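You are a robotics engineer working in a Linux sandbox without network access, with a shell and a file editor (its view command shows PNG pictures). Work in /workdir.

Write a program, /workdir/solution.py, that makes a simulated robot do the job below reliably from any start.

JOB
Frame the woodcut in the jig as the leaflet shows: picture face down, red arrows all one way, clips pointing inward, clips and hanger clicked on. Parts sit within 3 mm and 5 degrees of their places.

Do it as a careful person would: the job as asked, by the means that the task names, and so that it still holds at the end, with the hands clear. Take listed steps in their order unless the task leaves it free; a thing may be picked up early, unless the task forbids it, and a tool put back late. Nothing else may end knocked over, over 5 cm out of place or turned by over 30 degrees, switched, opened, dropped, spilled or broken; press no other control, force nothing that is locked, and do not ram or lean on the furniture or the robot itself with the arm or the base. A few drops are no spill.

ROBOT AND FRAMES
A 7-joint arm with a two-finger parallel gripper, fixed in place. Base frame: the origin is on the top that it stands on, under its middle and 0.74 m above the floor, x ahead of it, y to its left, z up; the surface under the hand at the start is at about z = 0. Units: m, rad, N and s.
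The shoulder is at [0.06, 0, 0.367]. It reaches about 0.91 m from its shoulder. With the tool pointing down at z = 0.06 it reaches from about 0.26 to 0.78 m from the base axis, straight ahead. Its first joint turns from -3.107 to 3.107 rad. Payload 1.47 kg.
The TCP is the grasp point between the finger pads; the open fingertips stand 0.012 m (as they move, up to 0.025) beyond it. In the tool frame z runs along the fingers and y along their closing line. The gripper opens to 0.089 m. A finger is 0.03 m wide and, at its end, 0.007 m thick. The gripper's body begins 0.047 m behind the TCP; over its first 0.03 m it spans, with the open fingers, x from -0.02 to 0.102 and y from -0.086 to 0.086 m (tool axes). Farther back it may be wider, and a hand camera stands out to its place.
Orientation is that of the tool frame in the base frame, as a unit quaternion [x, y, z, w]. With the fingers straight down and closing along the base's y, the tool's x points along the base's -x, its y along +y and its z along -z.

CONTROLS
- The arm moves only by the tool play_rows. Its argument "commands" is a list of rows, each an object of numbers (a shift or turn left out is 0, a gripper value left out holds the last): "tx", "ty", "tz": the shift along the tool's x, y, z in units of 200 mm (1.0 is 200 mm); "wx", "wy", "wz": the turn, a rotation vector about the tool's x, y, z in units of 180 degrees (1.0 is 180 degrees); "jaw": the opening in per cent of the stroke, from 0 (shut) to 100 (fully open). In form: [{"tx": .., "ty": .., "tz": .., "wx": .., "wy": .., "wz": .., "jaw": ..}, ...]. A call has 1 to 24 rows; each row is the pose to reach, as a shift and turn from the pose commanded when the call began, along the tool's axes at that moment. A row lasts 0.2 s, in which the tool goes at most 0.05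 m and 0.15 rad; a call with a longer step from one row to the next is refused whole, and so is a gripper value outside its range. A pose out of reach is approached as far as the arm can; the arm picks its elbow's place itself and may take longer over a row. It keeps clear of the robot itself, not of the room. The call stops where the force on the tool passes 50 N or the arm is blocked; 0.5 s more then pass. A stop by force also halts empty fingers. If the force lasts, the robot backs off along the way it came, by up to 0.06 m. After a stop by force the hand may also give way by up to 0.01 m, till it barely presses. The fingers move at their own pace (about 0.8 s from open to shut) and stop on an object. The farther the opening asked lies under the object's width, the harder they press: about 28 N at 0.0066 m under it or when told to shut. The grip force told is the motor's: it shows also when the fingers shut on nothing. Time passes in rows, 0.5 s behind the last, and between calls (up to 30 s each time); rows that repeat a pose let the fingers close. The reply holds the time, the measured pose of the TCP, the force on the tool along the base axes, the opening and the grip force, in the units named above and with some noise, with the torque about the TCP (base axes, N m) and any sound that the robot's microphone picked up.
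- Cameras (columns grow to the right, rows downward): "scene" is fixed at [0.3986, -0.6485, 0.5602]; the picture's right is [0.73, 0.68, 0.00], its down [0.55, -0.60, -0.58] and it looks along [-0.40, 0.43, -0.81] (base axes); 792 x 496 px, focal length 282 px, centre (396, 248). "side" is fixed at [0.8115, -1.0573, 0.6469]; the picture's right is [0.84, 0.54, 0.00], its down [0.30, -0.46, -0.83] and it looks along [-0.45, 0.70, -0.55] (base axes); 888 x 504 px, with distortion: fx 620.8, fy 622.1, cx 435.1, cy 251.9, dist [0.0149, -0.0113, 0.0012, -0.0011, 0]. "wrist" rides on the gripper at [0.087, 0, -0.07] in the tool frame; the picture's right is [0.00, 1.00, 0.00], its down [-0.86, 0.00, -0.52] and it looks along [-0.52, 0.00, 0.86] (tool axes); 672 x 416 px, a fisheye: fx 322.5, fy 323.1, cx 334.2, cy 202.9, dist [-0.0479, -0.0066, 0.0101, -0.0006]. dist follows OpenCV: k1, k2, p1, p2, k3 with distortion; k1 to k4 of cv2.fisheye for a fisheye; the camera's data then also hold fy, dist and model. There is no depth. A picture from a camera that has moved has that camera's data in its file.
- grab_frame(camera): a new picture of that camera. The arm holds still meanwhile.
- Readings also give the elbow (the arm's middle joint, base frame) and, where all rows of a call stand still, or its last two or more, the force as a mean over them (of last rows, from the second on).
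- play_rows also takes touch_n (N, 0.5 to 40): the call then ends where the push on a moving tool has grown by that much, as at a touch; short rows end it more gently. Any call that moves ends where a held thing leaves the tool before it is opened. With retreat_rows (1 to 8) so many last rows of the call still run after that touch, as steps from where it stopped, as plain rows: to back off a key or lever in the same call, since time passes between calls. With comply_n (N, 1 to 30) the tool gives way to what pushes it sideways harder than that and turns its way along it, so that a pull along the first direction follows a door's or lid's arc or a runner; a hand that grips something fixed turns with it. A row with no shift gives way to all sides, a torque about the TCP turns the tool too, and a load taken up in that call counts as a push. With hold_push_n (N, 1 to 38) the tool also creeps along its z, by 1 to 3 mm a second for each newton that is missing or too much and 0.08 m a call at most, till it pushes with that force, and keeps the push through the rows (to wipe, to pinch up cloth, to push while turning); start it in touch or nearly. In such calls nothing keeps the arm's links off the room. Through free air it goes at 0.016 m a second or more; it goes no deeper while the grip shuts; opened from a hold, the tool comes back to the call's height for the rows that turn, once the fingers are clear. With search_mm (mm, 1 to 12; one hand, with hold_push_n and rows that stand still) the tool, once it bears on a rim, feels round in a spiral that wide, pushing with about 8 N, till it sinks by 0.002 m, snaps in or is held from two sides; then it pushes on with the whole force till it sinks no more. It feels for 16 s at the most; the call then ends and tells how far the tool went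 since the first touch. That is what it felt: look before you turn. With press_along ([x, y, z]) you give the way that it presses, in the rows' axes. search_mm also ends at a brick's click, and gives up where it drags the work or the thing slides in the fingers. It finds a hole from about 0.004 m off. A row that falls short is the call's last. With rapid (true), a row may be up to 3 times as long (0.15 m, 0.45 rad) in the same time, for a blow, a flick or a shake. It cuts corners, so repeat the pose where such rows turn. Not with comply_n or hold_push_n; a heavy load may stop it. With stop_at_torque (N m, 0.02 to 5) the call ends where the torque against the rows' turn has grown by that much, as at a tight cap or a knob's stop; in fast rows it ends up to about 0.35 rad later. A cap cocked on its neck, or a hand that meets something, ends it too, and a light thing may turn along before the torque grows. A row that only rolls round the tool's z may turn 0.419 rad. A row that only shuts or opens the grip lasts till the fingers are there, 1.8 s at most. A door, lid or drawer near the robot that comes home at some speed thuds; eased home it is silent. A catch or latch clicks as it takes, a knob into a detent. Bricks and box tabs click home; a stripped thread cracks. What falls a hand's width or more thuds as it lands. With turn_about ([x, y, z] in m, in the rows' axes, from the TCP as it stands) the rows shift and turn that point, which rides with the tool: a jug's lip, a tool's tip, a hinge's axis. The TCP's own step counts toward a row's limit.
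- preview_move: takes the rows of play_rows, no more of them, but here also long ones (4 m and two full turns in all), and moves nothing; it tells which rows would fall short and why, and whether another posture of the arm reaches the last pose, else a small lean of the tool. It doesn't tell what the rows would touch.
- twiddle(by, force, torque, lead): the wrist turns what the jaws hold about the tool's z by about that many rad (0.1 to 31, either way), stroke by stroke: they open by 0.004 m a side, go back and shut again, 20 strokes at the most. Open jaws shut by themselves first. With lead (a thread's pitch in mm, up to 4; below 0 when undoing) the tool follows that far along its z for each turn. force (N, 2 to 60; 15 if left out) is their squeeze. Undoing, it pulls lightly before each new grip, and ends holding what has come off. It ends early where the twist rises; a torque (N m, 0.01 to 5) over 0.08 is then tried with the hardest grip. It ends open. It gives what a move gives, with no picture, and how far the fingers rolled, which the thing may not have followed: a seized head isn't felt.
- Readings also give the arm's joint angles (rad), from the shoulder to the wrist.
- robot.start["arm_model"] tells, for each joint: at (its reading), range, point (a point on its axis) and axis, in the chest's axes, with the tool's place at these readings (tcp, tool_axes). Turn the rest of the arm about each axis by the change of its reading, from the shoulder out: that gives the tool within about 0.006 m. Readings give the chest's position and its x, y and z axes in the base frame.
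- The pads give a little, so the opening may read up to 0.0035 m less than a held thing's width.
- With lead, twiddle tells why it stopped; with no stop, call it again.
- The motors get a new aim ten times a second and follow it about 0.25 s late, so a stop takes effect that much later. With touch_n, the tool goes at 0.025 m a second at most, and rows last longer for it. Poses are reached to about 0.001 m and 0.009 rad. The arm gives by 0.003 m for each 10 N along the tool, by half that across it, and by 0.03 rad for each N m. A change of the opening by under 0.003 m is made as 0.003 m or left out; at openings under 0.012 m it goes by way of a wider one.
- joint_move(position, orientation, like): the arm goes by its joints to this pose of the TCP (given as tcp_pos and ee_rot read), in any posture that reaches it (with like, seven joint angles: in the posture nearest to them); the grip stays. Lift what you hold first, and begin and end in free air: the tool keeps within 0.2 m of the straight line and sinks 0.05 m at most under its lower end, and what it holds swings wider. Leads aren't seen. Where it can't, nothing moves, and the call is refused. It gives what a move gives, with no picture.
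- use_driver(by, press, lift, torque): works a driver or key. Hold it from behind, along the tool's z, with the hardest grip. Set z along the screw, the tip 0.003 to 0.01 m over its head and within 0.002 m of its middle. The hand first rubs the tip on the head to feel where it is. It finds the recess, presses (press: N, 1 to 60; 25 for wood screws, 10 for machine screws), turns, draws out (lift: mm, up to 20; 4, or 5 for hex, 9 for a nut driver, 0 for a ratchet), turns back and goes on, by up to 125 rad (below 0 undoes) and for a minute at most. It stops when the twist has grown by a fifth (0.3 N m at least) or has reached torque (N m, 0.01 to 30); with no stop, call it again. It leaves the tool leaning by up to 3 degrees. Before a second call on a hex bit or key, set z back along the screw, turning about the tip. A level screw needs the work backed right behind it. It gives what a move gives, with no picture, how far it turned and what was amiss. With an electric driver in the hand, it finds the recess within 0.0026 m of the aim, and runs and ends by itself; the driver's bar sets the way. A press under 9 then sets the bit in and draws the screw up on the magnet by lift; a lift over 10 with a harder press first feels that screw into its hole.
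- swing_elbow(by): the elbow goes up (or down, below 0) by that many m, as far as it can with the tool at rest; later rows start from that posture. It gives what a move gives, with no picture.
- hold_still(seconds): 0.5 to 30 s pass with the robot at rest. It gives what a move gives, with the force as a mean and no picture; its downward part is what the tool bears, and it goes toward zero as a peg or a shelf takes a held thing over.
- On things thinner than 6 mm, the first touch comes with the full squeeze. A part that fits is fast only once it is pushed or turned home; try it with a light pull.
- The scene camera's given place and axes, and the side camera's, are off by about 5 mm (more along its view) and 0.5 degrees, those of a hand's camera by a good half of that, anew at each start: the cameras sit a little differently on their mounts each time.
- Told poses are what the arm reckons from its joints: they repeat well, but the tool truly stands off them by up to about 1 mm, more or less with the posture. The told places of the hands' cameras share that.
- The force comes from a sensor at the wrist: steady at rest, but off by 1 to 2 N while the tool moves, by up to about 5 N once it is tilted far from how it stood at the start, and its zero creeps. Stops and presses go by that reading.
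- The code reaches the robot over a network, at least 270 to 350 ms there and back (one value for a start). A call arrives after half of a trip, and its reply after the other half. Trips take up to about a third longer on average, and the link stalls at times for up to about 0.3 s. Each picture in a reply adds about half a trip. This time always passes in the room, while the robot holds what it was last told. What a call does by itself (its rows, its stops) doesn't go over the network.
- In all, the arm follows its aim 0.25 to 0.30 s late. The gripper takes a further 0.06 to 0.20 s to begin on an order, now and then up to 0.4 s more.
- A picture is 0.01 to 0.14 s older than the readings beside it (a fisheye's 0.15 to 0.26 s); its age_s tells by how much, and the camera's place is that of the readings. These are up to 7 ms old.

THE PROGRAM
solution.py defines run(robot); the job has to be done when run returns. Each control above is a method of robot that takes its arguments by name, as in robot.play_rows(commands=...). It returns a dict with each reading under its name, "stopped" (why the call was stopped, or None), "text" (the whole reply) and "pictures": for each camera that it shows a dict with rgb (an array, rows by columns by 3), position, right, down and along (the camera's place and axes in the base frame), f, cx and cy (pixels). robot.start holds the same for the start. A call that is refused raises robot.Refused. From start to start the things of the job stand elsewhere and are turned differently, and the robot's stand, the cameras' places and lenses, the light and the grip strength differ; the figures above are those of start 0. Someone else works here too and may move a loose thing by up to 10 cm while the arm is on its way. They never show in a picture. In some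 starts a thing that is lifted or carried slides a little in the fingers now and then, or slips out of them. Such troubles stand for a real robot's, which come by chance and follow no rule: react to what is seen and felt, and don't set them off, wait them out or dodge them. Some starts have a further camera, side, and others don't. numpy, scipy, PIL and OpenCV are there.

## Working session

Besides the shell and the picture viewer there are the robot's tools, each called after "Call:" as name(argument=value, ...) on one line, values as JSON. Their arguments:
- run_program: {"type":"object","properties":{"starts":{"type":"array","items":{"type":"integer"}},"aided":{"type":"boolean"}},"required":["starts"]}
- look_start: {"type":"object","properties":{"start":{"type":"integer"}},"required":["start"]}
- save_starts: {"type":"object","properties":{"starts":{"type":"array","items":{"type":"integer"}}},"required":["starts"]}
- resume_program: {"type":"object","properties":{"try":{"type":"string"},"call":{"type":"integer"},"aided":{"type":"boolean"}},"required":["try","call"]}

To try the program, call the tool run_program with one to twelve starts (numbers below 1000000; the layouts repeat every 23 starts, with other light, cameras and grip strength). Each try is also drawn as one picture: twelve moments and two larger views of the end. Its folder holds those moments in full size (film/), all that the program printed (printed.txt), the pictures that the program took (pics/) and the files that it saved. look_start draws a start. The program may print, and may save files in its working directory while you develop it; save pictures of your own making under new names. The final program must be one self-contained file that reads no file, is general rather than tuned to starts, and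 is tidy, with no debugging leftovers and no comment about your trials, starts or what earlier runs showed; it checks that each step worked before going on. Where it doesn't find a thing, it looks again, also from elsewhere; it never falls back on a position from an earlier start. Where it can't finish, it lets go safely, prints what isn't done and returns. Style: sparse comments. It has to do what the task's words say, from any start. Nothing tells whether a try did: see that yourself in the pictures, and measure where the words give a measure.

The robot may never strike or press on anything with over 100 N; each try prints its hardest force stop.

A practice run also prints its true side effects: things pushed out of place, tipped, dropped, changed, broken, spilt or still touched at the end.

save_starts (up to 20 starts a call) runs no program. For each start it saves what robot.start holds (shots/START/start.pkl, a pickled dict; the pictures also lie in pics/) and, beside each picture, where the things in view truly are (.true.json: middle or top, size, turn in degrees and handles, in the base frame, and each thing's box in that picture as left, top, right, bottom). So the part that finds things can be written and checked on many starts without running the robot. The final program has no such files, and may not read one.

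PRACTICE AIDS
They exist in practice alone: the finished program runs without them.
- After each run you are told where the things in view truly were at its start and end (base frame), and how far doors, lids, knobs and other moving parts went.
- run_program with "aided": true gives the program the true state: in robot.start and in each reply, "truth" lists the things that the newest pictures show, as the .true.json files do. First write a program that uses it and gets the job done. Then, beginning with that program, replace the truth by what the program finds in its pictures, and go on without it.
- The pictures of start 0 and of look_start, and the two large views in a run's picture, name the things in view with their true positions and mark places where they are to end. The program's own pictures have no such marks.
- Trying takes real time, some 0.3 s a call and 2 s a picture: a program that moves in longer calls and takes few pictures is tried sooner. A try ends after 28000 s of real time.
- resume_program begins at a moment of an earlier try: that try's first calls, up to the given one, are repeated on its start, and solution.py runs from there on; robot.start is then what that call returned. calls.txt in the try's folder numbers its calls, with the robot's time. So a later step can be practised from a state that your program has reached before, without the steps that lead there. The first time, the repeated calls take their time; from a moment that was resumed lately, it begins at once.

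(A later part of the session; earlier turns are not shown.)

Call:
run_program(starts=[54,56,59,60,61,63], aided=true)

```text
start 54: the program ran to its end; ended at 1756 s after 899 calls; force stops 0; side effects: none; picture: runs/030_start54/film.png
truly, at the start (base frame, m): long frame rail middle [0.605, -0.033, 0.015], turned 128.0 degrees; long frame rail middle [0.676, -0.005, 0.015], turned 128.0 degrees; short frame rail middle [0.529, 0.197, 0.015], turned 143.0 degrees; short frame rail middle [0.421, 0.231, 0.015], turned -142.0 degrees; dovetail key middle [0.345, 0.12, 0.009], turned 134.0 degrees; dovetail key middle [0.606, 0.101, 0.009], turned 149.0 degrees; dovetail key middle [0.215, 0.177, 0.009], turned 11.0 degrees; dovetail key middle [0.302, 0.186, 0.009], turned -104.0 degrees; acrylic pane middle [0.823, -0.183, 0.014], turned 133.0 degrees; window mount middle [0.757, -0.245, 0.013], turned 133.0 degrees; woodcut card middle [0.692, -0.307, 0.013], turned 133.0 degrees; backing board middle [0.273, 0.032, 0.017], turned 135.0 degrees; frame clip middle [0.26, 0.237, 0.006], turned 155.0 degrees; frame clip middle [0.699, 0.061, 0.006], turned -26.0 degrees; frame clip middle [0.478, 0.071, 0.006], turned 162.0 degrees; frame clip middle [0.522, 0.062, 0.006], turned -44.0 degrees
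truly, at the end (base frame, m): long frame rail middle [0.543, -0.065, 0.024], turned 135.0 degrees; long frame rail middle [0.489, -0.119, 0.024], turned -45.0 degrees; short frame rail middle [0.575, -0.151, 0.024], turned 45.0 degrees; short frame rail middle [0.457, -0.033, 0.024], turned -135.0 degrees; dovetail key middle [0.548, -0.179, 0.028], turned 177.0 degrees; dovetail key middle [0.43, -0.06, 0.028], turned 88.0 degrees; dovetail key middle [0.484, -0.005, 0.028], turned 178.0 degrees; dovetail key middle [0.602, -0.124, 0.028], turned 89.0 degrees; acrylic pane middle [0.516, -0.092, 0.02], turned -45.0 degrees; window mount middle [0.516, -0.091, 0.023], turned -45.0 degrees; woodcut card middle [0.515, -0.092, 0.025], turned -45.0 degrees; backing board middle [0.515, -0.092, 0.031], turned 135.0 degrees; frame clip middle [0.572, -0.148, 0.037], turned 44.0 degrees; frame clip middle [0.492, -0.116, 0.037], turned -45.0 degrees; frame clip middle [0.54, -0.068, 0.037], turned 135.0 degrees; frame clip middle [0.46, -0.036, 0.037], turned -135.0 degrees
end (16, 1) 899 1755.5 1038 cpu 171 MB 305

start 56: the program ran to its end; ended at 1082 s after 599 calls; force stops 0; side effects: none; picture: runs/030_start56/film.png
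truly, at the start (base frame, m): long frame rail middle [0.586, -0.064, 0.015], turned -57.0 degrees; long frame rail middle [0.823, -0.079, 0.015], turned -16.0 degrees; short frame rail middle [0.417, 0.071, 0.015], turned -107.0 degrees; short frame rail middle [0.487, 0.181, 0.015], turned 24.0 degrees; dovetail key middle [0.345, -0.095, 0.009], turned 34.0 degrees; dovetail key middle [0.352, 0.142, 0.009], turned 100.0 degrees; dovetail key middle [0.352, 0.198, 0.009], turned -101.0 degrees; dovetail key middle [0.416, -0.254, 0.009], turned 31.0 degrees; acrylic pane middle [0.762, -0.286, 0.014], turned 124.0 degrees; window mount middle [0.687, -0.336, 0.013], turned 124.0 degrees; woodcut card middle [0.613, -0.386, 0.013], turned 124.0 degrees; backing board middle [0.241, -0.006, 0.017], turned 116.0 degrees; frame clip middle [0.711, -0.169, 0.006], turned 106.0 degrees; frame clip middle [0.612, 0.026, 0.006], turned -49.0 degrees; frame clip middle [0.302, 0.104, 0.006], turned 106.0 degrees; frame clip middle [0.353, -0.18, 0.006], turned -72.0 degrees
truly, at the end (base frame, m): long frame rail middle [0.544, -0.136, 0.024], turned 135.0 degrees; long frame rail middle [0.489, -0.19, 0.024], turned -45.0 degrees; short frame rail middle [0.457, -0.104, 0.024], turned -135.0 degrees; short frame rail middle [0.575, -0.222, 0.024], turned 45.0 degrees; dovetail key middle [0.603, -0.195, 0.028], turned -91.0 degrees; dovetail key middle [0.484, -0.076, 0.028], turned 0.0 degrees; dovetail key middle [0.43, -0.131, 0.028], turned -90.0 degrees; dovetail key middle [0.548, -0.249, 0.028], turned 0.0 degrees; acrylic pane middle [0.515, -0.163, 0.02], turned -45.0 degrees; window mount middle [0.516, -0.162, 0.023], turned -45.0 degrees; woodcut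 card middle [0.515, -0.163, 0.025], turned -45.0 degrees; backing board middle [0.516, -0.163, 0.031], turned 135.0 degrees; frame clip middle [0.541, -0.139, 0.037], turned 135.0 degrees; frame clip middle [0.572, -0.219, 0.037], turned 45.0 degrees; frame clip middle [0.46, -0.107, 0.037], turned -136.0 degrees; frame clip middle [0.492, -0.187, 0.037], turned -45.0 degrees
end (16, 2) 599 1081.0 641 cpu 69 MB 313

start 59: the program ran to its end; ended at 1516 s after 762 calls; force stops 0; side effects: none; picture: runs/030_start59/film.png
truly, at the start (base frame, m): long frame rail middle [0.598, -0.058, 0.015], turned 138.0 degrees; long frame rail middle [0.859, -0.149, 0.015], turned 168.0 degrees; short frame rail middle [0.623, 0.058, 0.015], turned 86.0 degrees; short frame rail middle [0.557, 0.236, 0.015], turned 15.0 degrees; dovetail key middle [0.512, 0.108, 0.009], turned 75.0 degrees; dovetail key middle [0.398, 0.1, 0.009], turned -6.0 degrees; dovetail key middle [0.419, 0.248, 0.009], turned 21.0 degrees; dovetail key middle [0.402, 0.001, 0.009], turned -131.0 degrees; acrylic pane middle [0.743, -0.298, 0.014], turned 139.0 degrees; window mount middle [0.685, -0.366, 0.013], turned 139.0 degrees; woodcut card middle [0.626, -0.434, 0.013], turned 139.0 degrees; backing board middle [0.245, -0.05, 0.017], turned 106.0 degrees; frame clip middle [0.46, -0.02, 0.006], turned -158.0 degrees; frame clip middle [0.382, -0.034, 0.006], turned 73.0 degrees; frame clip middle [0.365, -0.114, 0.006], turned -41.0 degrees; frame clip middle [0.274, 0.16, 0.006], turned 168.0 degrees
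truly, at the end (base frame, m): long frame rail middle [0.543, -0.136, 0.024], turned 135.0 degrees; long frame rail middle [0.489, -0.19, 0.024], turned -45.0 degrees; short frame rail middle [0.458, -0.103, 0.024], turned -135.0 degrees; short frame rail middle [0.575, -0.222, 0.024], turned 45.0 degrees; dovetail key middle [0.485, -0.076, 0.028], turned -2.0 degrees; dovetail key middle [0.43, -0.131, 0.028], turned 89.0 degrees; dovetail key middle [0.603, -0.194, 0.028], turned -89.0 degrees; dovetail key middle [0.548, -0.249, 0.028], turned -179.0 degrees; acrylic pane middle [0.517, -0.163, 0.02], turned 135.0 degrees; window mount middle [0.518, -0.163, 0.023], turned 135.0 degrees; woodcut card middle [0.518, -0.162, 0.025], turned -45.0 degrees; backing board middle [0.518, -0.163, 0.031], turned 135.0 degrees; frame clip middle [0.54, -0.139, 0.037], turned 135.0 degrees; frame clip middle [0.492, -0.187, 0.037], turned -45.0 degrees; frame clip middle [0.572, -0.219, 0.037], turned 45.0 degrees; frame clip middle [0.461, -0.106, 0.037], turned -135.0 degrees
end (16, 2) 762 1515.4 868 cpu 125 MB 303

start 60: the program ran to its end; ended at 1169 s after 624 calls; force stops 0; side effects: none; picture: runs/030_start60/film.png
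truly, at the start (base frame, m): long frame rail middle [0.6, -0.112, 0.015], turned 134.0 degrees; long frame rail middle [0.744, -0.018, 0.015], turned 80.0 degrees; short frame rail middle [0.605, 0.133, 0.015], turned 25.0 degrees; short frame rail middle [0.38, 0.096, 0.015], turned 114.0 degrees; dovetail key middle [0.196, 0.11, 0.009], turned 132.0 degrees; dovetail key middle [0.503, 0.03, 0.009], turned -152.0 degrees; dovetail key middle [0.537, 0.21, 0.009], turned -121.0 degrees; dovetail key middle [0.384, -0.246, 0.009], turned 103.0 degrees; acrylic pane middle [0.702, -0.285, 0.014], turned 136.0 degrees; window mount middle [0.64, -0.35, 0.013], turned 136.0 degrees; woodcut card middle [0.578, -0.415, 0.013], turned 136.0 degrees; backing board middle [0.244, -0.026, 0.017], turned 97.0 degrees; frame clip middle [0.401, 0.223, 0.006], turned 71.0 degrees; frame clip middle [0.612, 0.049, 0.006], turned 99.0 degrees; frame clip middle [0.382, -0.01, 0.006], turned 137.0 degrees; frame clip middle [0.54, 0.05, 0.006], turned -142.0 degrees
truly, at the end (base frame, m): long frame rail middle [0.543, -0.135, 0.024], turned 135.0 degrees; long frame rail middle [0.489, -0.19, 0.024], turned -45.0 degrees; short frame rail middle [0.575, -0.222, 0.024], turned 45.0 degrees; short frame rail middle [0.457, -0.104, 0.024], turned -135.0 degrees; dovetail key middle [0.602, -0.195, 0.028], turned 91.0 degrees; dovetail key middle [0.484, -0.076, 0.028], turned 0.0 degrees; dovetail key middle [0.43, -0.131, 0.028], turned -90.0 degrees; dovetail key middle [0.547, -0.249, 0.028], turned -3.0 degrees; acrylic pane middle [0.516, -0.164, 0.02], turned 135.0 degrees; window mount middle [0.515, -0.162, 0.023], turned 135.0 degrees; woodcut card middle [0.515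, -0.162, 0.025], turned -45.0 degrees; backing board middle [0.515, -0.163, 0.031], turned 135.0 degrees; frame clip middle [0.485, -0.197, 0.037], turned 161.0 degrees; frame clip middle [0.54, -0.138, 0.037], turned 135.0 degrees; frame clip middle [0.46, -0.107, 0.037], turned -135.0 degrees; frame clip middle [0.572, -0.219, 0.037], turned 45.0 degrees
end (16, 1) 624 1168.0 705 cpu 75 MB 303

start 61: the program ran to its end; ended at 1611 s after 818 calls; force stops 0; side effects: none; picture: runs/030_start61/film.png
truly, at the start (base frame, m): long frame rail middle [0.616, 0.005, 0.015], turned -36.0 degrees; long frame rail middle [0.852, -0.146, 0.015], turned 101.0 degrees; short frame rail middle [0.745, 0.022, 0.015], turned -75.0 degrees; short frame rail middle [0.558, 0.177, 0.015], turned -144.0 degrees; dovetail key middle [0.427, 0.185, 0.009], turned -18.0 degrees; dovetail key middle [0.375, -0.171, 0.009], turned -55.0 degrees; dovetail key middle [0.2, 0.208, 0.009], turned -103.0 degrees; dovetail key middle [0.389, 0.291, 0.009], turned 56.0 degrees; acrylic pane middle [0.736, -0.235, 0.014], turned 130.0 degrees; window mount middle [0.667, -0.293, 0.013], turned 130.0 degrees; woodcut card middle [0.597, -0.35, 0.013], turned 130.0 degrees; backing board middle [0.309, 0.108, 0.017], turned 105.0 degrees; frame clip middle [0.424, -0.133, 0.006], turned -140.0 degrees; frame clip middle [0.488, 0.299, 0.006], turned -131.0 degrees; frame clip middle [0.358, 0.338, 0.006], turned -152.0 degrees; frame clip middle [0.437, -0.187, 0.006], turned 11.0 degrees
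truly, at the end (base frame, m): long frame rail middle [0.543, -0.065, 0.024], turned 135.0 degrees; long frame rail middle [0.489, -0.119, 0.024], turned -45.0 degrees; short frame rail middle [0.457, -0.033, 0.024], turned -135.0 degrees; short frame rail middle [0.575, -0.151, 0.024], turned 45.0 degrees; dovetail key middle [0.547, -0.179, 0.028], turned 178.0 degrees; dovetail key middle [0.602, -0.124, 0.028], turned 91.0 degrees; dovetail key middle [0.43, -0.06, 0.028], turned 90.0 degrees; dovetail key middle [0.484, -0.005, 0.028], turned 180.0 degrees; acrylic pane middle [0.516, -0.093, 0.02], turned -45.0 degrees; window mount middle [0.515, -0.093, 0.023], turned 135.0 degrees; woodcut card middle [0.515, -0.093, 0.025], turned -45.0 degrees; backing board middle [0.516, -0.093, 0.031], turned 135.0 degrees; frame clip middle [0.54, -0.068, 0.037], turned 134.0 degrees; frame clip middle [0.46, -0.036, 0.037], turned -135.0 degrees; frame clip middle [0.572, -0.148, 0.037], turned 44.0 degrees; frame clip middle [0.492, -0.116, 0.037], turned -45.0 degrees
end (16, 1) 818 1610.2 946 cpu 154 MB 320

start 63: the program ran to its end; ended at 1100 s after 593 calls; force stops 0; side effects: none; picture: runs/030_start63/film.png
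truly, at the start (base frame, m): long frame rail middle [0.533, 0.457, 0.015], turned 8.0 degrees; long frame rail middle [0.62, 0.367, 0.015], turned 2.0 degrees; short frame rail middle [0.386, 0.401, 0.015], turned -86.0 degrees; short frame rail middle [0.27, 0.321, 0.015], turned 132.0 degrees; dovetail key middle [0.102, 0.334, 0.009], turned -162.0 degrees; dovetail key middle [0.23, 0.441, 0.009], turned -163.0 degrees; dovetail key middle [0.083, 0.268, 0.009], turned -53.0 degrees; dovetail key middle [0.338, 0.235, 0.009], turned -4.0 degrees; acrylic pane middle [0.725, 0.295, 0.014], turned -180.0 degrees; window mount middle [0.725, 0.205, 0.013], turned -180.0 degrees; woodcut card middle [0.725, 0.115, 0.013], turned -180.0 degrees; backing board middle [0.218, 0.18, 0.017], turned 152.0 degrees; frame clip middle [0.354, 0.522, 0.006], turned 46.0 degrees; frame clip middle [0.139, 0.453, 0.006], turned -41.0 degrees; frame clip middle [0.161, 0.363, 0.006], turned 53.0 degrees; frame clip middle [0.283, 0.506, 0.006], turned 171.0 degrees
truly, at the end (base frame, m): long frame rail middle [0.48, 0.212, 0.024], turned 0.0 degrees; long frame rail middle [0.48, 0.289, 0.024], turned -180.0 degrees; short frame rail middle [0.563, 0.25, 0.024], turned 90.0 degrees; short frame rail middle [0.397, 0.251, 0.024], turned -90.0 degrees; dovetail key middle [0.563, 0.211, 0.028], turned -135.0 degrees; dovetail key middle [0.396, 0.289, 0.028], turned -136.0 degrees; dovetail key middle [0.563, 0.289, 0.028], turned -46.0 degrees; dovetail key middle [0.396, 0.212, 0.028], turned 133.0 degrees; acrylic pane middle [0.481, 0.251, 0.02], turned 180.0 degrees; window mount middle [0.48, 0.249, 0.023], turned 180.0 degrees; woodcut card middle [0.48, 0.25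, 0.025], turned -1.0 degrees; backing board middle [0.479, 0.249, 0.031], turned 180.0 degrees; frame clip middle [0.48, 0.216, 0.037], turned 0.0 degrees; frame clip middle [0.559, 0.25, 0.037], turned 90.0 degrees; frame clip middle [0.401, 0.251, 0.037], turned -89.0 degrees; frame clip middle [0.48, 0.284, 0.037], turned -180.0 degrees
end (16, 1) 593 1099.5 664 cpu 69 MB 288
```

```bash
cd /workdir; python dev/sm.py 030 600
```

```text
== 030_start54
182 S5 key: h12.1
244 S7 key: h11.1
343 S10 card: |366 SLIP |384 e0.38@-2,-3,22t5 h-6.8 DRAGn |401 e0.07 e0.07 e0.09 DRAGd T(card could not be gripped where it lay) |647 e0.23@-10,0,20t0 h-12.5 DRAGn |664 e0.2@-7,0,20t0 DRAGd |681 e0.17@0,1,16t0
740 S12 clip: h6.8
785 S14 clip: h5.8
810 S15 clip: h6.1
836 S16 hanger: DONE []@899,1756s
== 030_start56
253 S7 key: h11.8
404 S11 backing: slid[1.8,-0.1,-3.0]
523 S16 hanger: aside |538 DONE []@599,1081s
== 030_start59
64 S0 long rail: h2.7
145 S3 short rail: T(grip on short rail failed) |157 e0.49@250,-242,-9t0
285 S7 key: SLIP |300 e0.22 e*0.39@-16,-120,-9t0
497 S12 clip: h6.9
521 S13 clip: SLIP |535 e0.58 e*0.63@109,-121,-9t0 h6.7
579 S14 clip: SLIP |594 e0.61 e*0.69@177,35,-9t0 h6.5
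635 S15 clip: SLIP |646 e0.61 e*0.64@145,-110,-9t0
683 S16 hanger: aside |700 h6.7 DONE []@762,1515s
== 030_start60
294 S8 pane: wall 0.9 1.6 True
475 S13 clip: sight![-11.3,-2.8,0.5,-155.8]tilt0/0 hold![-12.8,-2.3,0.3,-155.0]tilt0/0 inplaceclipTrue0.4[1.3,-0.7,-3.4]true[-11.2,-3.6,0.5,-154.0]tilt0/0
533 S15 clip: h6.1
558 S16 hanger: inplaceclipFalse0.41[-0.0,0.1,-11.1]true[-12.6,-2.2,0.5,-154.0]tilt0/0 DONE ['clip']@624,1168s
== 030_start61
170 S4 key: h11.5
296 S8 pane: SLIP |310 e0.5@12,-99,-3t11 SLIP |331 e0.52@12,-99,-4t10 T(grip on pane failed) |354 e0.5@10,-92,-3t12 DRAGn T(pane could not be gripped where it lay) |376 e0.47@-4,-100,-4t11 T(grip on pane failed) |398 e0.51@-4,-90,-3t12 h-2.7 DRAGn T(pane could not be gripped where it lay) |420 e0.43@-17,-97,-4t11 T(grip on pane failed) |440 e0.52@-17,-90,-2t11 DRAGn T(pane could not be gripped where it lay) |462 e0.51@-40,-102,-4t9 T(grip on pane failed) |484 e0.34@-43,-143,-9t0
643 S12 clip: h6.4
673 S13 clip: h6.7
697 S14 clip: h6.7
720 S15 clip: h6.4
744 S16 hanger: inplacekeyTrue0.5[0.7,0.6,-4.6]true[0.1,-0.3,1.0,-5.1]tilt0/0 PRINT square@772,1552s DONE []@818,1610s
== 030_start63
60 S0 long rail: h2.8
208 S6 key: h12.6
530 S16 hanger: DONE []@593,1100s
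```

```bash
cd /workdir; ls; wc -l src/*; cat solution.py; cat dev/dbg.py
```

```text
dev
pics
runs
shots
solution.py
src
start0
v
  128 src/a_geometry.py
  135 src/b_shapes.py
  208 src/c_vision.py
  133 src/d_arm.py
  139 src/e_finding.py
  229 src/f_room.py
  306 src/g_looking.py
  344 src/h_gripping.py
  295 src/i_job.py
 1917 total
import sys; sys.path.insert(0,'/workdir/dev')
import dbg
def run(robot): dbg.go(robot)
"""Development wrapper: logs to log.txt, checkpoints before each try at a step, can inject drops."""
import sys,time,traceback,copy; sys.path.insert(0,'/workdir/dev')
import core
from core import *
from xp import true_things,NAMES
class Spy:
    def __init__(s,r,n=0): s.r=r; s.n=n; s.start=r.start; s.Refused=r.Refused; s.truth=r.start.get('truth'); s.t=0
    def __getattr__(s,name):
        def f(**k):
            s.n+=1; o=getattr(s.r,name)(**k); s.t=o.get('t',s.t)
            if name=='grab_frame': s.truth=o.get('truth')
            st=o.get('stopped')
            if o.get('heard'): log('    heard',o['heard'])
            if st and 'as much as was asked' not in st and 'left the tool' not in st: log('    STOP',name,st[:90])
            return o
        return f
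LOG=None; A=None; SHOTS=[]; DROP=None
def log(*a): print(f'[{A.robot.n} {A.robot.t:.0f}s]' if A else '',*a,file=LOG,flush=True)
def r1(v): return np.round(v,1).tolist()
def truth_near(kind,T,r=.03):
    m=apply(T,SHAPES[kind].middle); L=[(norm(t['centre']-m),t) for t in A.robot.truth or [] if NAMES.get(t['name'])==kind]
    if not L or min(l[0] for l in L)>r: return 'true-' if kind!='hanger' and A.robot.truth else ''
    t=min(L,key=lambda l:l[0])[1]; e=np.r_[(apply(inv(T),t['centre'])-SHAPES[kind].middle)/MM,wrap(t['yaw']+90*(kind=='clip')-heading(T)/DEG,180 if kind in TWO_FACED else 360)]
    return f'true{r1(e)} tilt{t["tilt"]}/{Thing(kind,T).tilt:.0f}'
_locate=core.locate
def spy_locate(view,shape,T,*a,**k):
    o=_locate(view,shape,T,*a,**k); spy_locate.last.append(o)
    for kind,p in PINS.items():
        if p is shape: log('  pins',round(float(o[1]),2),r1(six(inv(T)@o[0])[:2])); shot(view,shape,o[0],'pins')
    return o
spy_locate.last=[]; core.locate=spy_locate
def shot(view,shape,T,tag):
    try:
        im=overlay(view,shape,T,(180,180)); cv2.putText(im,f'{A.robot.n} {tag}',(2,12),0,.4,(255,255,0)); SHOTS.append(im)
    except Exception: pass
def keep(tag,s,kind,T):
    d={k:v for k,v in s.view.__dict__.items() if k!='edges'}; d['rgb']=d['rgb'].astype(np.uint8)
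    pickle.dump(dict(view=d,kind=kind,T=T,mount=s.mount,jig=s.jig,truth=s.robot.truth,opening=s.opening),open(f'{tag}{s.robot.n}.pkl','wb'))
class Dbg(Framer):
    def look(s):
        s.view=super().look(); return s.view
    def calibrate(s):
        o=super().calibrate(); log('cal',o,r1(six(s.trim)),'datum',r1(s.datum[2]/MM)); return o
    def note_things(s,V,D):
        n=len(s.things); super().note_things(V,D); log('noted',len(V),'views',[(t.kind,r1(six(inv(s.jig)@t.T)[[0,1,2,5]]),truth_near(t.kind,t.T)) for t in s.things[n:]] if len(V)==1 else len(s.things),'missing',s.missing())
    def sight(s,th,v):
        T=th.T; spy_locate.last=[]
        keep('sight',s,th.kind,T)
        try: super().sight(th,v)
        finally:
            log('  sight',th.kind,[round(float(m),2) for _,m in spy_locate.last],'moved',r1(six(inv(T)@th.T)[[0,1,2,5]]),'UP'*int(th.face_up),truth_near(th.kind,th.T)); shot(v,th.shape,th.T,'sight')
    def take(s,th,slot):
        super().take(th,slot); g=s.grip; log('  took',th.kind,'tilt',round(np.degrees(np.arccos(-g.T[2,2]))),'w',g.width,r1(s.opening),'fits',g.fits,'short',r1(six(inv(s.hold)@inv(g.T))[2]),'part tilt',round(th.tilt))
    def check_hold(s):
        H=s.hold; v=super().check_hold(); T=v.tcp@s.hold; keep('hold',s,s.held.kind,H)
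        log('  hold',s.held.kind,r1(six(s.hold@inv(H))[[0,2,4]]),'o',r1(s.opening),truth_near(s.held.kind,T)); shot(v,s.held.shape,T,'hold'); return v
    def height_over(s,T):
        h=super().height_over(T); fr=sys._getframe(1)
        import linecache; line=linecache.getline(fr.f_code.co_filename,fr.f_lineno)
        if fr.f_code.co_name not in('take','insert','push') and 'lifted' not in line and 'return self.height_over(T) < slack' not in line: log('   height',fr.f_code.co_name,r1(h))
        return h
    def seen_off(s,th,v=None):
        spy_locate.last=[]; o=super().seen_off(th,v); T,m=spy_locate.last[0]; ok=all(o<ALLOWED); slot=th.T
        log('  inplace',th.kind,ok,round(float(m),2),r1(six(inv(slot)@T)[[0,1,5]]),truth_near(th.kind,slot))
        if not ok: shot(s.view,th.shape,T,'NOT'); keep('not',s,th.kind,slot)
        return o
    def square(s,k): log('  PRINT square'); super().square(k)
    def insert_sheet(s,slot):
        T=s.seat(s.held,slot,s.hold); s.wall=T,slot
        try: return super().insert_sheet(slot)
        finally: s.wall=None
    def let_go(s,o):
        if getattr(s,'wall',None):
            T,slot=s.wall; k=np.sign(apply(inv(slot),T[:3,3])[0]); log('  wall',r1(k*(inv(slot)@(s.tcp-T))[0,3]/MM),r1(k*s.force@slot[:3,0]),bool(s.state['stopped']))
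        super().let_go(o)
    def carry(s,way):
        s.fell_back=False; s.carrying=True
        try: super().carry(way)
        finally: s.carrying=False
        if s.fell_back: log('  carry FELL BACK')
    def go(s,poses,step=20):
        poses=list(poses)
        if DROP and getattr(s,'carrying',False) and not s.fell_back:
            u=DROP(s)
            if u is not None:
                if u>=1: super().go(poses,step); s.jaws(s.opening+6)
                else:
                    k=max(1,int(u*len(poses))); path=poses[:k+3]; rows=[T for A_,B in zip([s.aim,*path],path) for T in between(A_,B,step*MM)]
                    if len(rows)>3: Arm.follow(s,rows[:-3],step+1); rows=rows[-3:]
                    Arm.follow(s,rows,step+1,opening=s.opening+10)
                log('  DROPPED at',round(u,2),r1(six(inv(s.jig)@s.tcp@s.hold)[:3])); raise Slipped('dropped for practice')
        super().go(poses,step)
    def travel(s,*a): s.fell_back=True; return super().travel(*a)
    def views_round(s,*a):
        s.vs=super().views_round(*a); return s.vs
    def examine(s,kind,focus,close=False):
        t=time.time(); c,th=super().examine(kind,focus,close)
        pickle.dump(dict(close=close,white=s.white,kind=kind,focus=focus,jig=s.jig,furniture=s.furniture,slats=s.slats,things=[(t.kind,t.T,t.step) for t in s.things],truth=s.robot.truth,views=[{k:(x.astype(np.uint8) if k=='rgb' else x) for k,x in v.__dict__.items() if k!='edges'} for v in s.vs]),open(f'exam{s.robot.n}.pkl','wb'))
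        log('  EXAMINE'+'*'*close,kind,round(float(c),2),*((r1(six(inv(s.jig)@th.T)[:3]),'tilt',round(th.tilt),'off',round(apart(th.T,focus)/MM),'UP'*int(th.face_up),truth_near(kind,th.T)) if th else ()))
        if th: shot(s.vs[0],th.shape,th.T,f'exam {c:.2f}')
        return c,th
    def set_aside(s,*a): super().set_aside(*a); log('  set aside')
    def slide(s,th,w): log('  DRAG',sys._getframe(1).f_code.co_name,th.kind,r1(w/MM)); super().slide(th,w)
    def turn_over(s,*a): super().turn_over(*a); log('  turned')
    def recover(s,*a): log('  TROUBLE',sys.exc_info()[1]); return super().recover(*a)
    def fit(s,step,attempt):
        d={k:v for k,v in s.__dict__.items() if k not in('robot','view','state','vs')}; d['n']=s.robot.n; pickle.dump(d,open(f'ck{s.robot.n}.pkl','wb'))
        log('STEP' if attempt==1 else ' again',step,STEPS[step][0],attempt); s.k=step,attempt
        if STOP and STOP(s): raise KeyboardInterrupt
        super().fit(step,attempt)
def go(robot,resume=None,drop=None,stop=None,setup=None):
    global LOG,A,DROP,STOP
    LOG=open('log.txt','w'); SHOTS.clear(); DROP=drop; STOP=stop
    if resume:
        d=pickle.load(open(resume,'rb')); A=Dbg.__new__(Dbg); A.__dict__.update(d); A.robot=Spy(robot,d['n']); A.state=robot.start; A.__dict__.setdefault('datum',np.zeros(3))
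    else: A=Dbg(Spy(robot))
    t=time.time(); A.k=0; core.print=lambda *a:log('PRINT',*a) if 'again' not in a[0] else None
    try:
        if setup: setup(A)
        A.assemble() if resume else A.work(); log('DONE',A.check_frame()); pickle.dump(dict(jig=A.jig,truth=A.robot.truth,rgb=A.view.rgb.astype(np.uint8)),open('end.pkl','wb'))
    except KeyboardInterrupt: log('stopped for practice')
    except Exception: log(traceback.format_exc()); print(traceback.format_exc()[-100:])
    import resource; print('end',A.k,A.robot.n,A.robot.t,round(time.time()-t),'cpu',round(time.process_time()),'MB',resource.getrusage(0).ru_maxrss//1000)
    for k in range(0,len(SHOTS),40): save(f'./fits{k//40}.png',tile(SHOTS[k:k+40],8))
```

```bash
cd /workdir; cat src/a_geometry.py src/b_shapes.py
```

```text
"""Frames the woodcut in the jig, following the leaflet's steps."""
from contextlib import suppress
from functools import cached_property

import cv2
import numpy as np
from numpy.linalg import inv, norm
from scipy import ndimage, sparse
from scipy.sparse.csgraph import dijkstra
from scipy.spatial.transform import Rotation

MM = 0.001
DEG = np.pi / 180


class Trouble(Exception):
    """A step can't be completed."""


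class Slipped(Trouble):
    """The held part has left the hand."""


# Geometry

def pose(x=0.0, y=0.0, z=0.0, yaw=0.0):
    c, s = np.cos(yaw), np.sin(yaw)
    return np.array([[c, -s, 0, x], [s, c, 0, y], [0, 0, 1, z], [0, 0, 0, 1.0]])


def shift(x=0.0, y=0.0, z=0.0, yaw=0.0):
    """A pose given in millimetres and degrees."""
    return pose(x * MM, y * MM, z * MM, yaw * DEG)


def screw(v):
    T = np.eye(4)
    T[:3, :3] = cv2.Rodrigues(np.array(v[3:], float))[0]
    T[:3, 3] = v[:3]
    return T


def unscrew(T):
    return np.r_[T[:3, 3], Rotation.from_matrix(T[:3, :3]).as_rotvec()]


def roll(degrees):
    return screw([0, 0, 0, degrees * DEG, 0, 0])


def pitch(degrees):
    return screw([0, 0, 0, 0, degrees * DEG, 0])


def hand(tilt=0.0):
    """Fingers down and closing along y, the camera on the -x side; a tilt leans the tips toward +x."""
    return pitch(180 - tilt)


def lifted(T, mm):
    return shift(z=mm) @ T


def moved(T, v):
    """T shifted along the base axes and turned about them, round its own origin."""
    U = screw([0, 0, 0, *v[3:]]) @ T
    U[:3, 3] = T[:3, 3] + v[:3]
    return U


def all_moved(poses, steps):
    """The same for many poses and steps at once."""
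    poses = np.array(np.broadcast_to(poses, (len(steps), 4, 4)))
    poses[:, :3, :3] = Rotation.from_rotvec(steps[:, 3:]).as_matrix() @ poses[:, :3, :3]
    poses[:, :3, 3] += steps[:, :3]
    return poses


def turned(T, degrees):
    return moved(T, [0, 0, 0, 0, 0, degrees * DEG])


def apply(T, points):
    return np.asarray(points, float) @ T[:3, :3].T + T[:3, 3]


def heading(T):
    return np.arctan2(-T[0, 1], T[1, 1])


def wrap(angle, period=2 * np.pi):
    return (angle + period / 2) % period - period / 2


def apart(A, B):
    return norm(A[:2, 3] - B[:2, 3])


def between(A, B, step, turn=0.13):
    """Poses on the straight way from A to B."""
    d = unscrew(inv(A) @ B)
    n = int(max(norm(d[:3]) / step, norm(d[3:]) / turn)) + 1
    return [A @ screw(d * (k + 1) / n) for k in range(n)]


def box(x0, x1, y0, y1):
    return np.array([(x0, y0), (x1, y0), (x1, y1), (x0, y1)], float)


def disc(x, y, r, n=18):
    a = np.arange(n) * 2 * np.pi / n
    return np.c_[x + r * np.cos(a), y + r * np.sin(a)]


def sphere(n):
    z, a = np.linspace(-1, 1, n), 2.39996 * np.arange(n)
    return np.c_[np.sqrt(1 - z * z) * np.cos(a), np.sqrt(1 - z * z) * np.sin(a), z]


def grid(*axes):
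    return np.stack(np.meshgrid(*axes, indexing='ij'), -1).reshape(-1, len(axes))


def in_polygon(polygon, p):
    a, b = polygon, np.roll(polygon, -1, 0)
    x, y = p[..., 0, None], p[..., 1, None]
    left = x < a[:, 0] + (y - a[:, 1]) * (b[:, 0] - a[:, 0]) / (b[:, 1] - a[:, 1] + 1e-15)
    return (((a[:, 1] > y) != (b[:, 1] > y)) & left).sum(-1) % 2 == 1


# The parts

class Shape:
    """A body of upright prisms (outline, bottom, top[, foot outline]; in mm) and printed marks."""

    def __init__(self, prisms, marks=(), step=2.0, seams=False):
        self.prisms = [(p[0] * MM, p[1] * MM, p[2] * MM) for p in prisms]
        self.corners = np.vstack([np.c_[o, np.full(len(o), z)] for o, *zs in self.prisms for z in zs])
        self.radius = norm(self.corners[:, :2], axis=1).max()
        self.middle = (self.corners.min(0) + self.corners.max(0)) / 2
        self.small = self.radius < 25 * MM
        lines, sides, plain = [], [], np.zeros(4)
        for outline, z0, z1, *foot in prisms:
            foot = foot[0] if foot else outline
            for k, a in enumerate(outline):
                n = (k + 1) % len(outline)
                u, v = outline[n] - a, a - outline[k - 1]
                u, v = u / norm(u), v / norm(v)
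                lines += [((*a, z1), (*outline[n], z1)), ((*foot[k], z0), (*foot[n], z0)),
                          ((*foot[k], z0), (*a, z1))]
                sides += [plain, plain, np.r_[u, v] * (u @ v > 0.85)]
        for outline, z in marks:
            lines += [((*a, z), (*b, z)) for a, b in zip(outline, np.roll(outline, -1, 0))]
            sides += [np.full(4, np.nan)] * len(outline)
        lines = np.array(lines) * MM
        d = lines[:, 1] - lines[:, 0]
        counts = np.maximum(1, norm(d, axis=1) // (step * MM)).astype(int)
        i = np.repeat(np.arange(len(lines)), counts)
        points = lines[i, 0] + d[i] * np.concatenate([(np.arange(k) + 0.5) / k for k in counts])[:, None]
        tangents, sides = (d / norm(d, axis=1)[:, None])[i], np.array(sides)[i]
        u = np.where(np.abs(tangents[:, 2:]) > 0.5, [1.0, 0, 0], [0, 0, 1.0])
        ring = disc(0, 0, 0.1 * MM, 32)[1::2] @ np.stack([u, np.cross(tangents, u)], 1)
        filled = self.contains(points[:, None] + ring).sum(1)
        keep = (filled < 16) & ((filled != 8) | np.any(sides != 0, 1) | seams)
        self.points, self.tangents, self.sides = points[keep], tangents[keep], np.nan_to_num(sides[keep])

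    def contains(self, p):
        return np.any([(p[..., 2] > z0) & (p[..., 2] < z1) & in_polygon(o, p) for o, z0, z1 in self.prisms], 0)

    def hides(self, points, eye):
        d = eye - points
        points = points + d * (0.3 * MM / norm(d, axis=1))[:, None]
        hidden = np.zeros(len(points), bool)
        for outline, z0, z1 in self.prisms:
            near, far = np.sort(np.clip(([[z0], [z1]] - points[:, 2]) / (d[:, 2] + 1e-12), 0, 1), 0)
            k = np.flatnonzero((far > near) & ~hidden)
            p, e = points[k, :2] + d[k, :2] * near[k, None], d[k, None, :2] * (far - near)[k, None, None]
            g, w = np.roll(outline, -1, 0) - outline, outline - p[:, None]
            det = e[..., 0] * g[:, 1] - e[..., 1] * g[:, 0] + 1e-18
            s = (w[..., 0] * g[:, 1] - w[..., 1] * g[:, 0]) / det
            t = (w[..., 0] * e[..., 1] - w[..., 1] * e[..., 0]) / det
            hidden[k] = ((s > 0) & (s < 1) & (t >= 0) & (t <= 1)).any(1) | in_polygon(outline, p)
        return hidden

    def seen_from(self, eye):
        d, s = eye - self.points, self.sides
        on_limb = (s[:, 0] * d[:, 1] - s[:, 1] * d[:, 0]) * (s[:, 2] * d[:, 1] - s[:, 3] * d[:, 0]) <= 0
        return on_limb & ~self.hides(self.points, eye)

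    @cached_property
    def aspects(self):
        """For each bearing, a sample of the edge points seen from there (about the middle) and their tangents."""
        seen = [np.flatnonzero(self.seen_from(self.middle + 0.17 * d)) for d in BEARINGS]
        some = np.array([k[np.linspace(0, len(k) - 1, 60).astype(int)] for k in seen])
        return np.float32(np.concatenate([self.points[some] - self.middle, self.tangents[some]], 1).swapaxes(1, 2))


def jig_shape():
    prisms = [(box(-124.5, 124.5, -79.5, 79.5), -9, 0)]
    marks = [(np.array([(-8, 61), (8, 61), (0, 77)]), 0)]
    for side in grid([1, -1], [1, -1]):
        prisms += [(box(99.3, 109.5, 24.5, 64.5) * side, 0, 9, box(97.5, 109.5, 24.5, 64.5) * side),
                   (box(69.5, 97.5, 54.3, 64.5) * side, 0, 9, box(69.5, 97.5, 52.5, 64.5) * side)]
        marks.append((disc(117, 72, 3.9, 12) * side, 0.2))
    return Shape(prisms, marks, 3, seams=True)


def rail_shape(half):
    """The origin lies under the pin and y points into the frame."""
    def mirrored(points):
        return np.vstack([points, np.array(points)[::-1] * [-1, 1]])

    pocket = np.array([half - POCKET, POCKET - 11])
    along, into = np.array([-1, 1]) / 2 ** 0.5, np.array([-1, -1]) / 2 ** 0.5
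    top = [(half, -11), pocket - 3.1 * along, pocket - 5.05 * along + 8.5 * into,
           pocket + 5.05 * along + 8.5 * into, pocket + 3.1 * along, (half - 22, 11)]
    return Shape([(mirrored([(half, -11), (half - 28, 17)]), 0, 9.5),
                  (mirrored([(half, -11), (half - 22, 11)]), 0, 5),
                  (mirrored(top), 5, 22), (disc(0, 0, 1.9, 12), 22, 29)], step=1.5)


def hanger_shape():
    teeth = [(x, -5.4 if k % 2 else -3.2) for k, x in enumerate(np.linspace(11.2, -11.2, 9))]
    return Shape([(box(-22, 22, -5, 5), 0, 5.5), (np.array([(-11.2, 5), (11.2, 5)] + teeth), 5.5, 9.5)],
                 [(disc(x, 0, 2.2, 12), z) for x in (-16, 16) for z in (0, 5.5)], 0.9)


BEARINGS = sphere(400)
POCKET = 13.45
SHEET = box(-74, 74, -29, 29)
JIG = jig_shape()
SHAPES = {
    'long rail': rail_shape(97),
    'short rail': rail_shape(52),
    'key': Shape([(np.array([(8.4, -4.9), (8.4, 4.9), (0, 2.85), (-8.4, 4.9), (-8.4, -4.9), (0, -2.85)]), 0, 17)],
                 step=0.8),
    'pane': Shape([(SHEET, 0, 3)]),
    'mount': Shape([(SHEET, 0, 2.5)], [(box(-60, 60, -17, 17), 2.5)]),
    'card': Shape([(SHEET, 0, 2.5)]),
    'backing': Shape([(SHEET, 0, 3)] + [(disc(x, 8.2, 1.9, 12), 3, 10) for x in (-16, 16)],
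                     [(np.array([(-56.5, 6), (-44.5, 6), (-50.5, 18)]), 3)], 1.5),
    'clip': Shape([(disc(0, 0, 6.5, 24), 0, 11), (np.array([(0, -5.3), (19, -2.9), (19, 2.9), (0, 5.3)]), 0, 2.3)],
                  [(disc(0, 0, 2.4, 12), z) for z in (0, 11)], 1),
    'hanger': hanger_shape(),
}
PINS = {'clip': Shape([(disc(0, 0, 1.9, 12), 0, 7)], step=0.6),
        'hanger': Shape([(disc(x, 0, 1.9, 12), 0, 7) for x in (-16, 16)], step=0.6)}
FINGER = Shape([(box(-15, 15, 0.4, 6.8), -17, -0.3)], step=0.7)
SHEETS = ('pane', 'mount', 'card', 'backing')
TWO_FACED = ('key', 'pane', 'mount', 'card')
RACK = 12
TIPPED = {'key': [roll(90), pitch(90)],
          'clip': [roll(180)] + [pitch(-90) @ shift(yaw=a) for a in (-100, -60, -20, 20, 60, 100)],
          'hanger': [roll(90), roll(-90), roll(180)],
          'long rail': [roll(90), roll(-115)], 'short rail': [roll(90), roll(-115)]}

# The leaflet's steps, with each part's place in the jig. The jig's arrow points along y.
STEPS = [('long rail', shift(0, -41)), ('long rail', shift(0, 41, 0, 180)),
         ('short rail', shift(86, 0, 0, 90)), ('short rail', shift(-86, 0, 0, -90)),
         *(('key', shift(i * (97 - POCKET), j * (52 - POCKET), 9.5, -45 * i * j)) for i in (1, -1) for j in (1, -1)),
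         ('pane', shift(z=9.5)), ('mount', shift(z=12.3)), ('card', shift(z=14.7)), ('backing', shift(z=17.3)),
         ('clip', shift(0, -41, 22, 90)), ('clip', shift(0, 41, 22, -90)),
         ('clip', shift(86, 0, 22, 180)), ('clip', shift(-86, 0, 22)), ('hanger', shift(0, 8.2, 20.5))]
```

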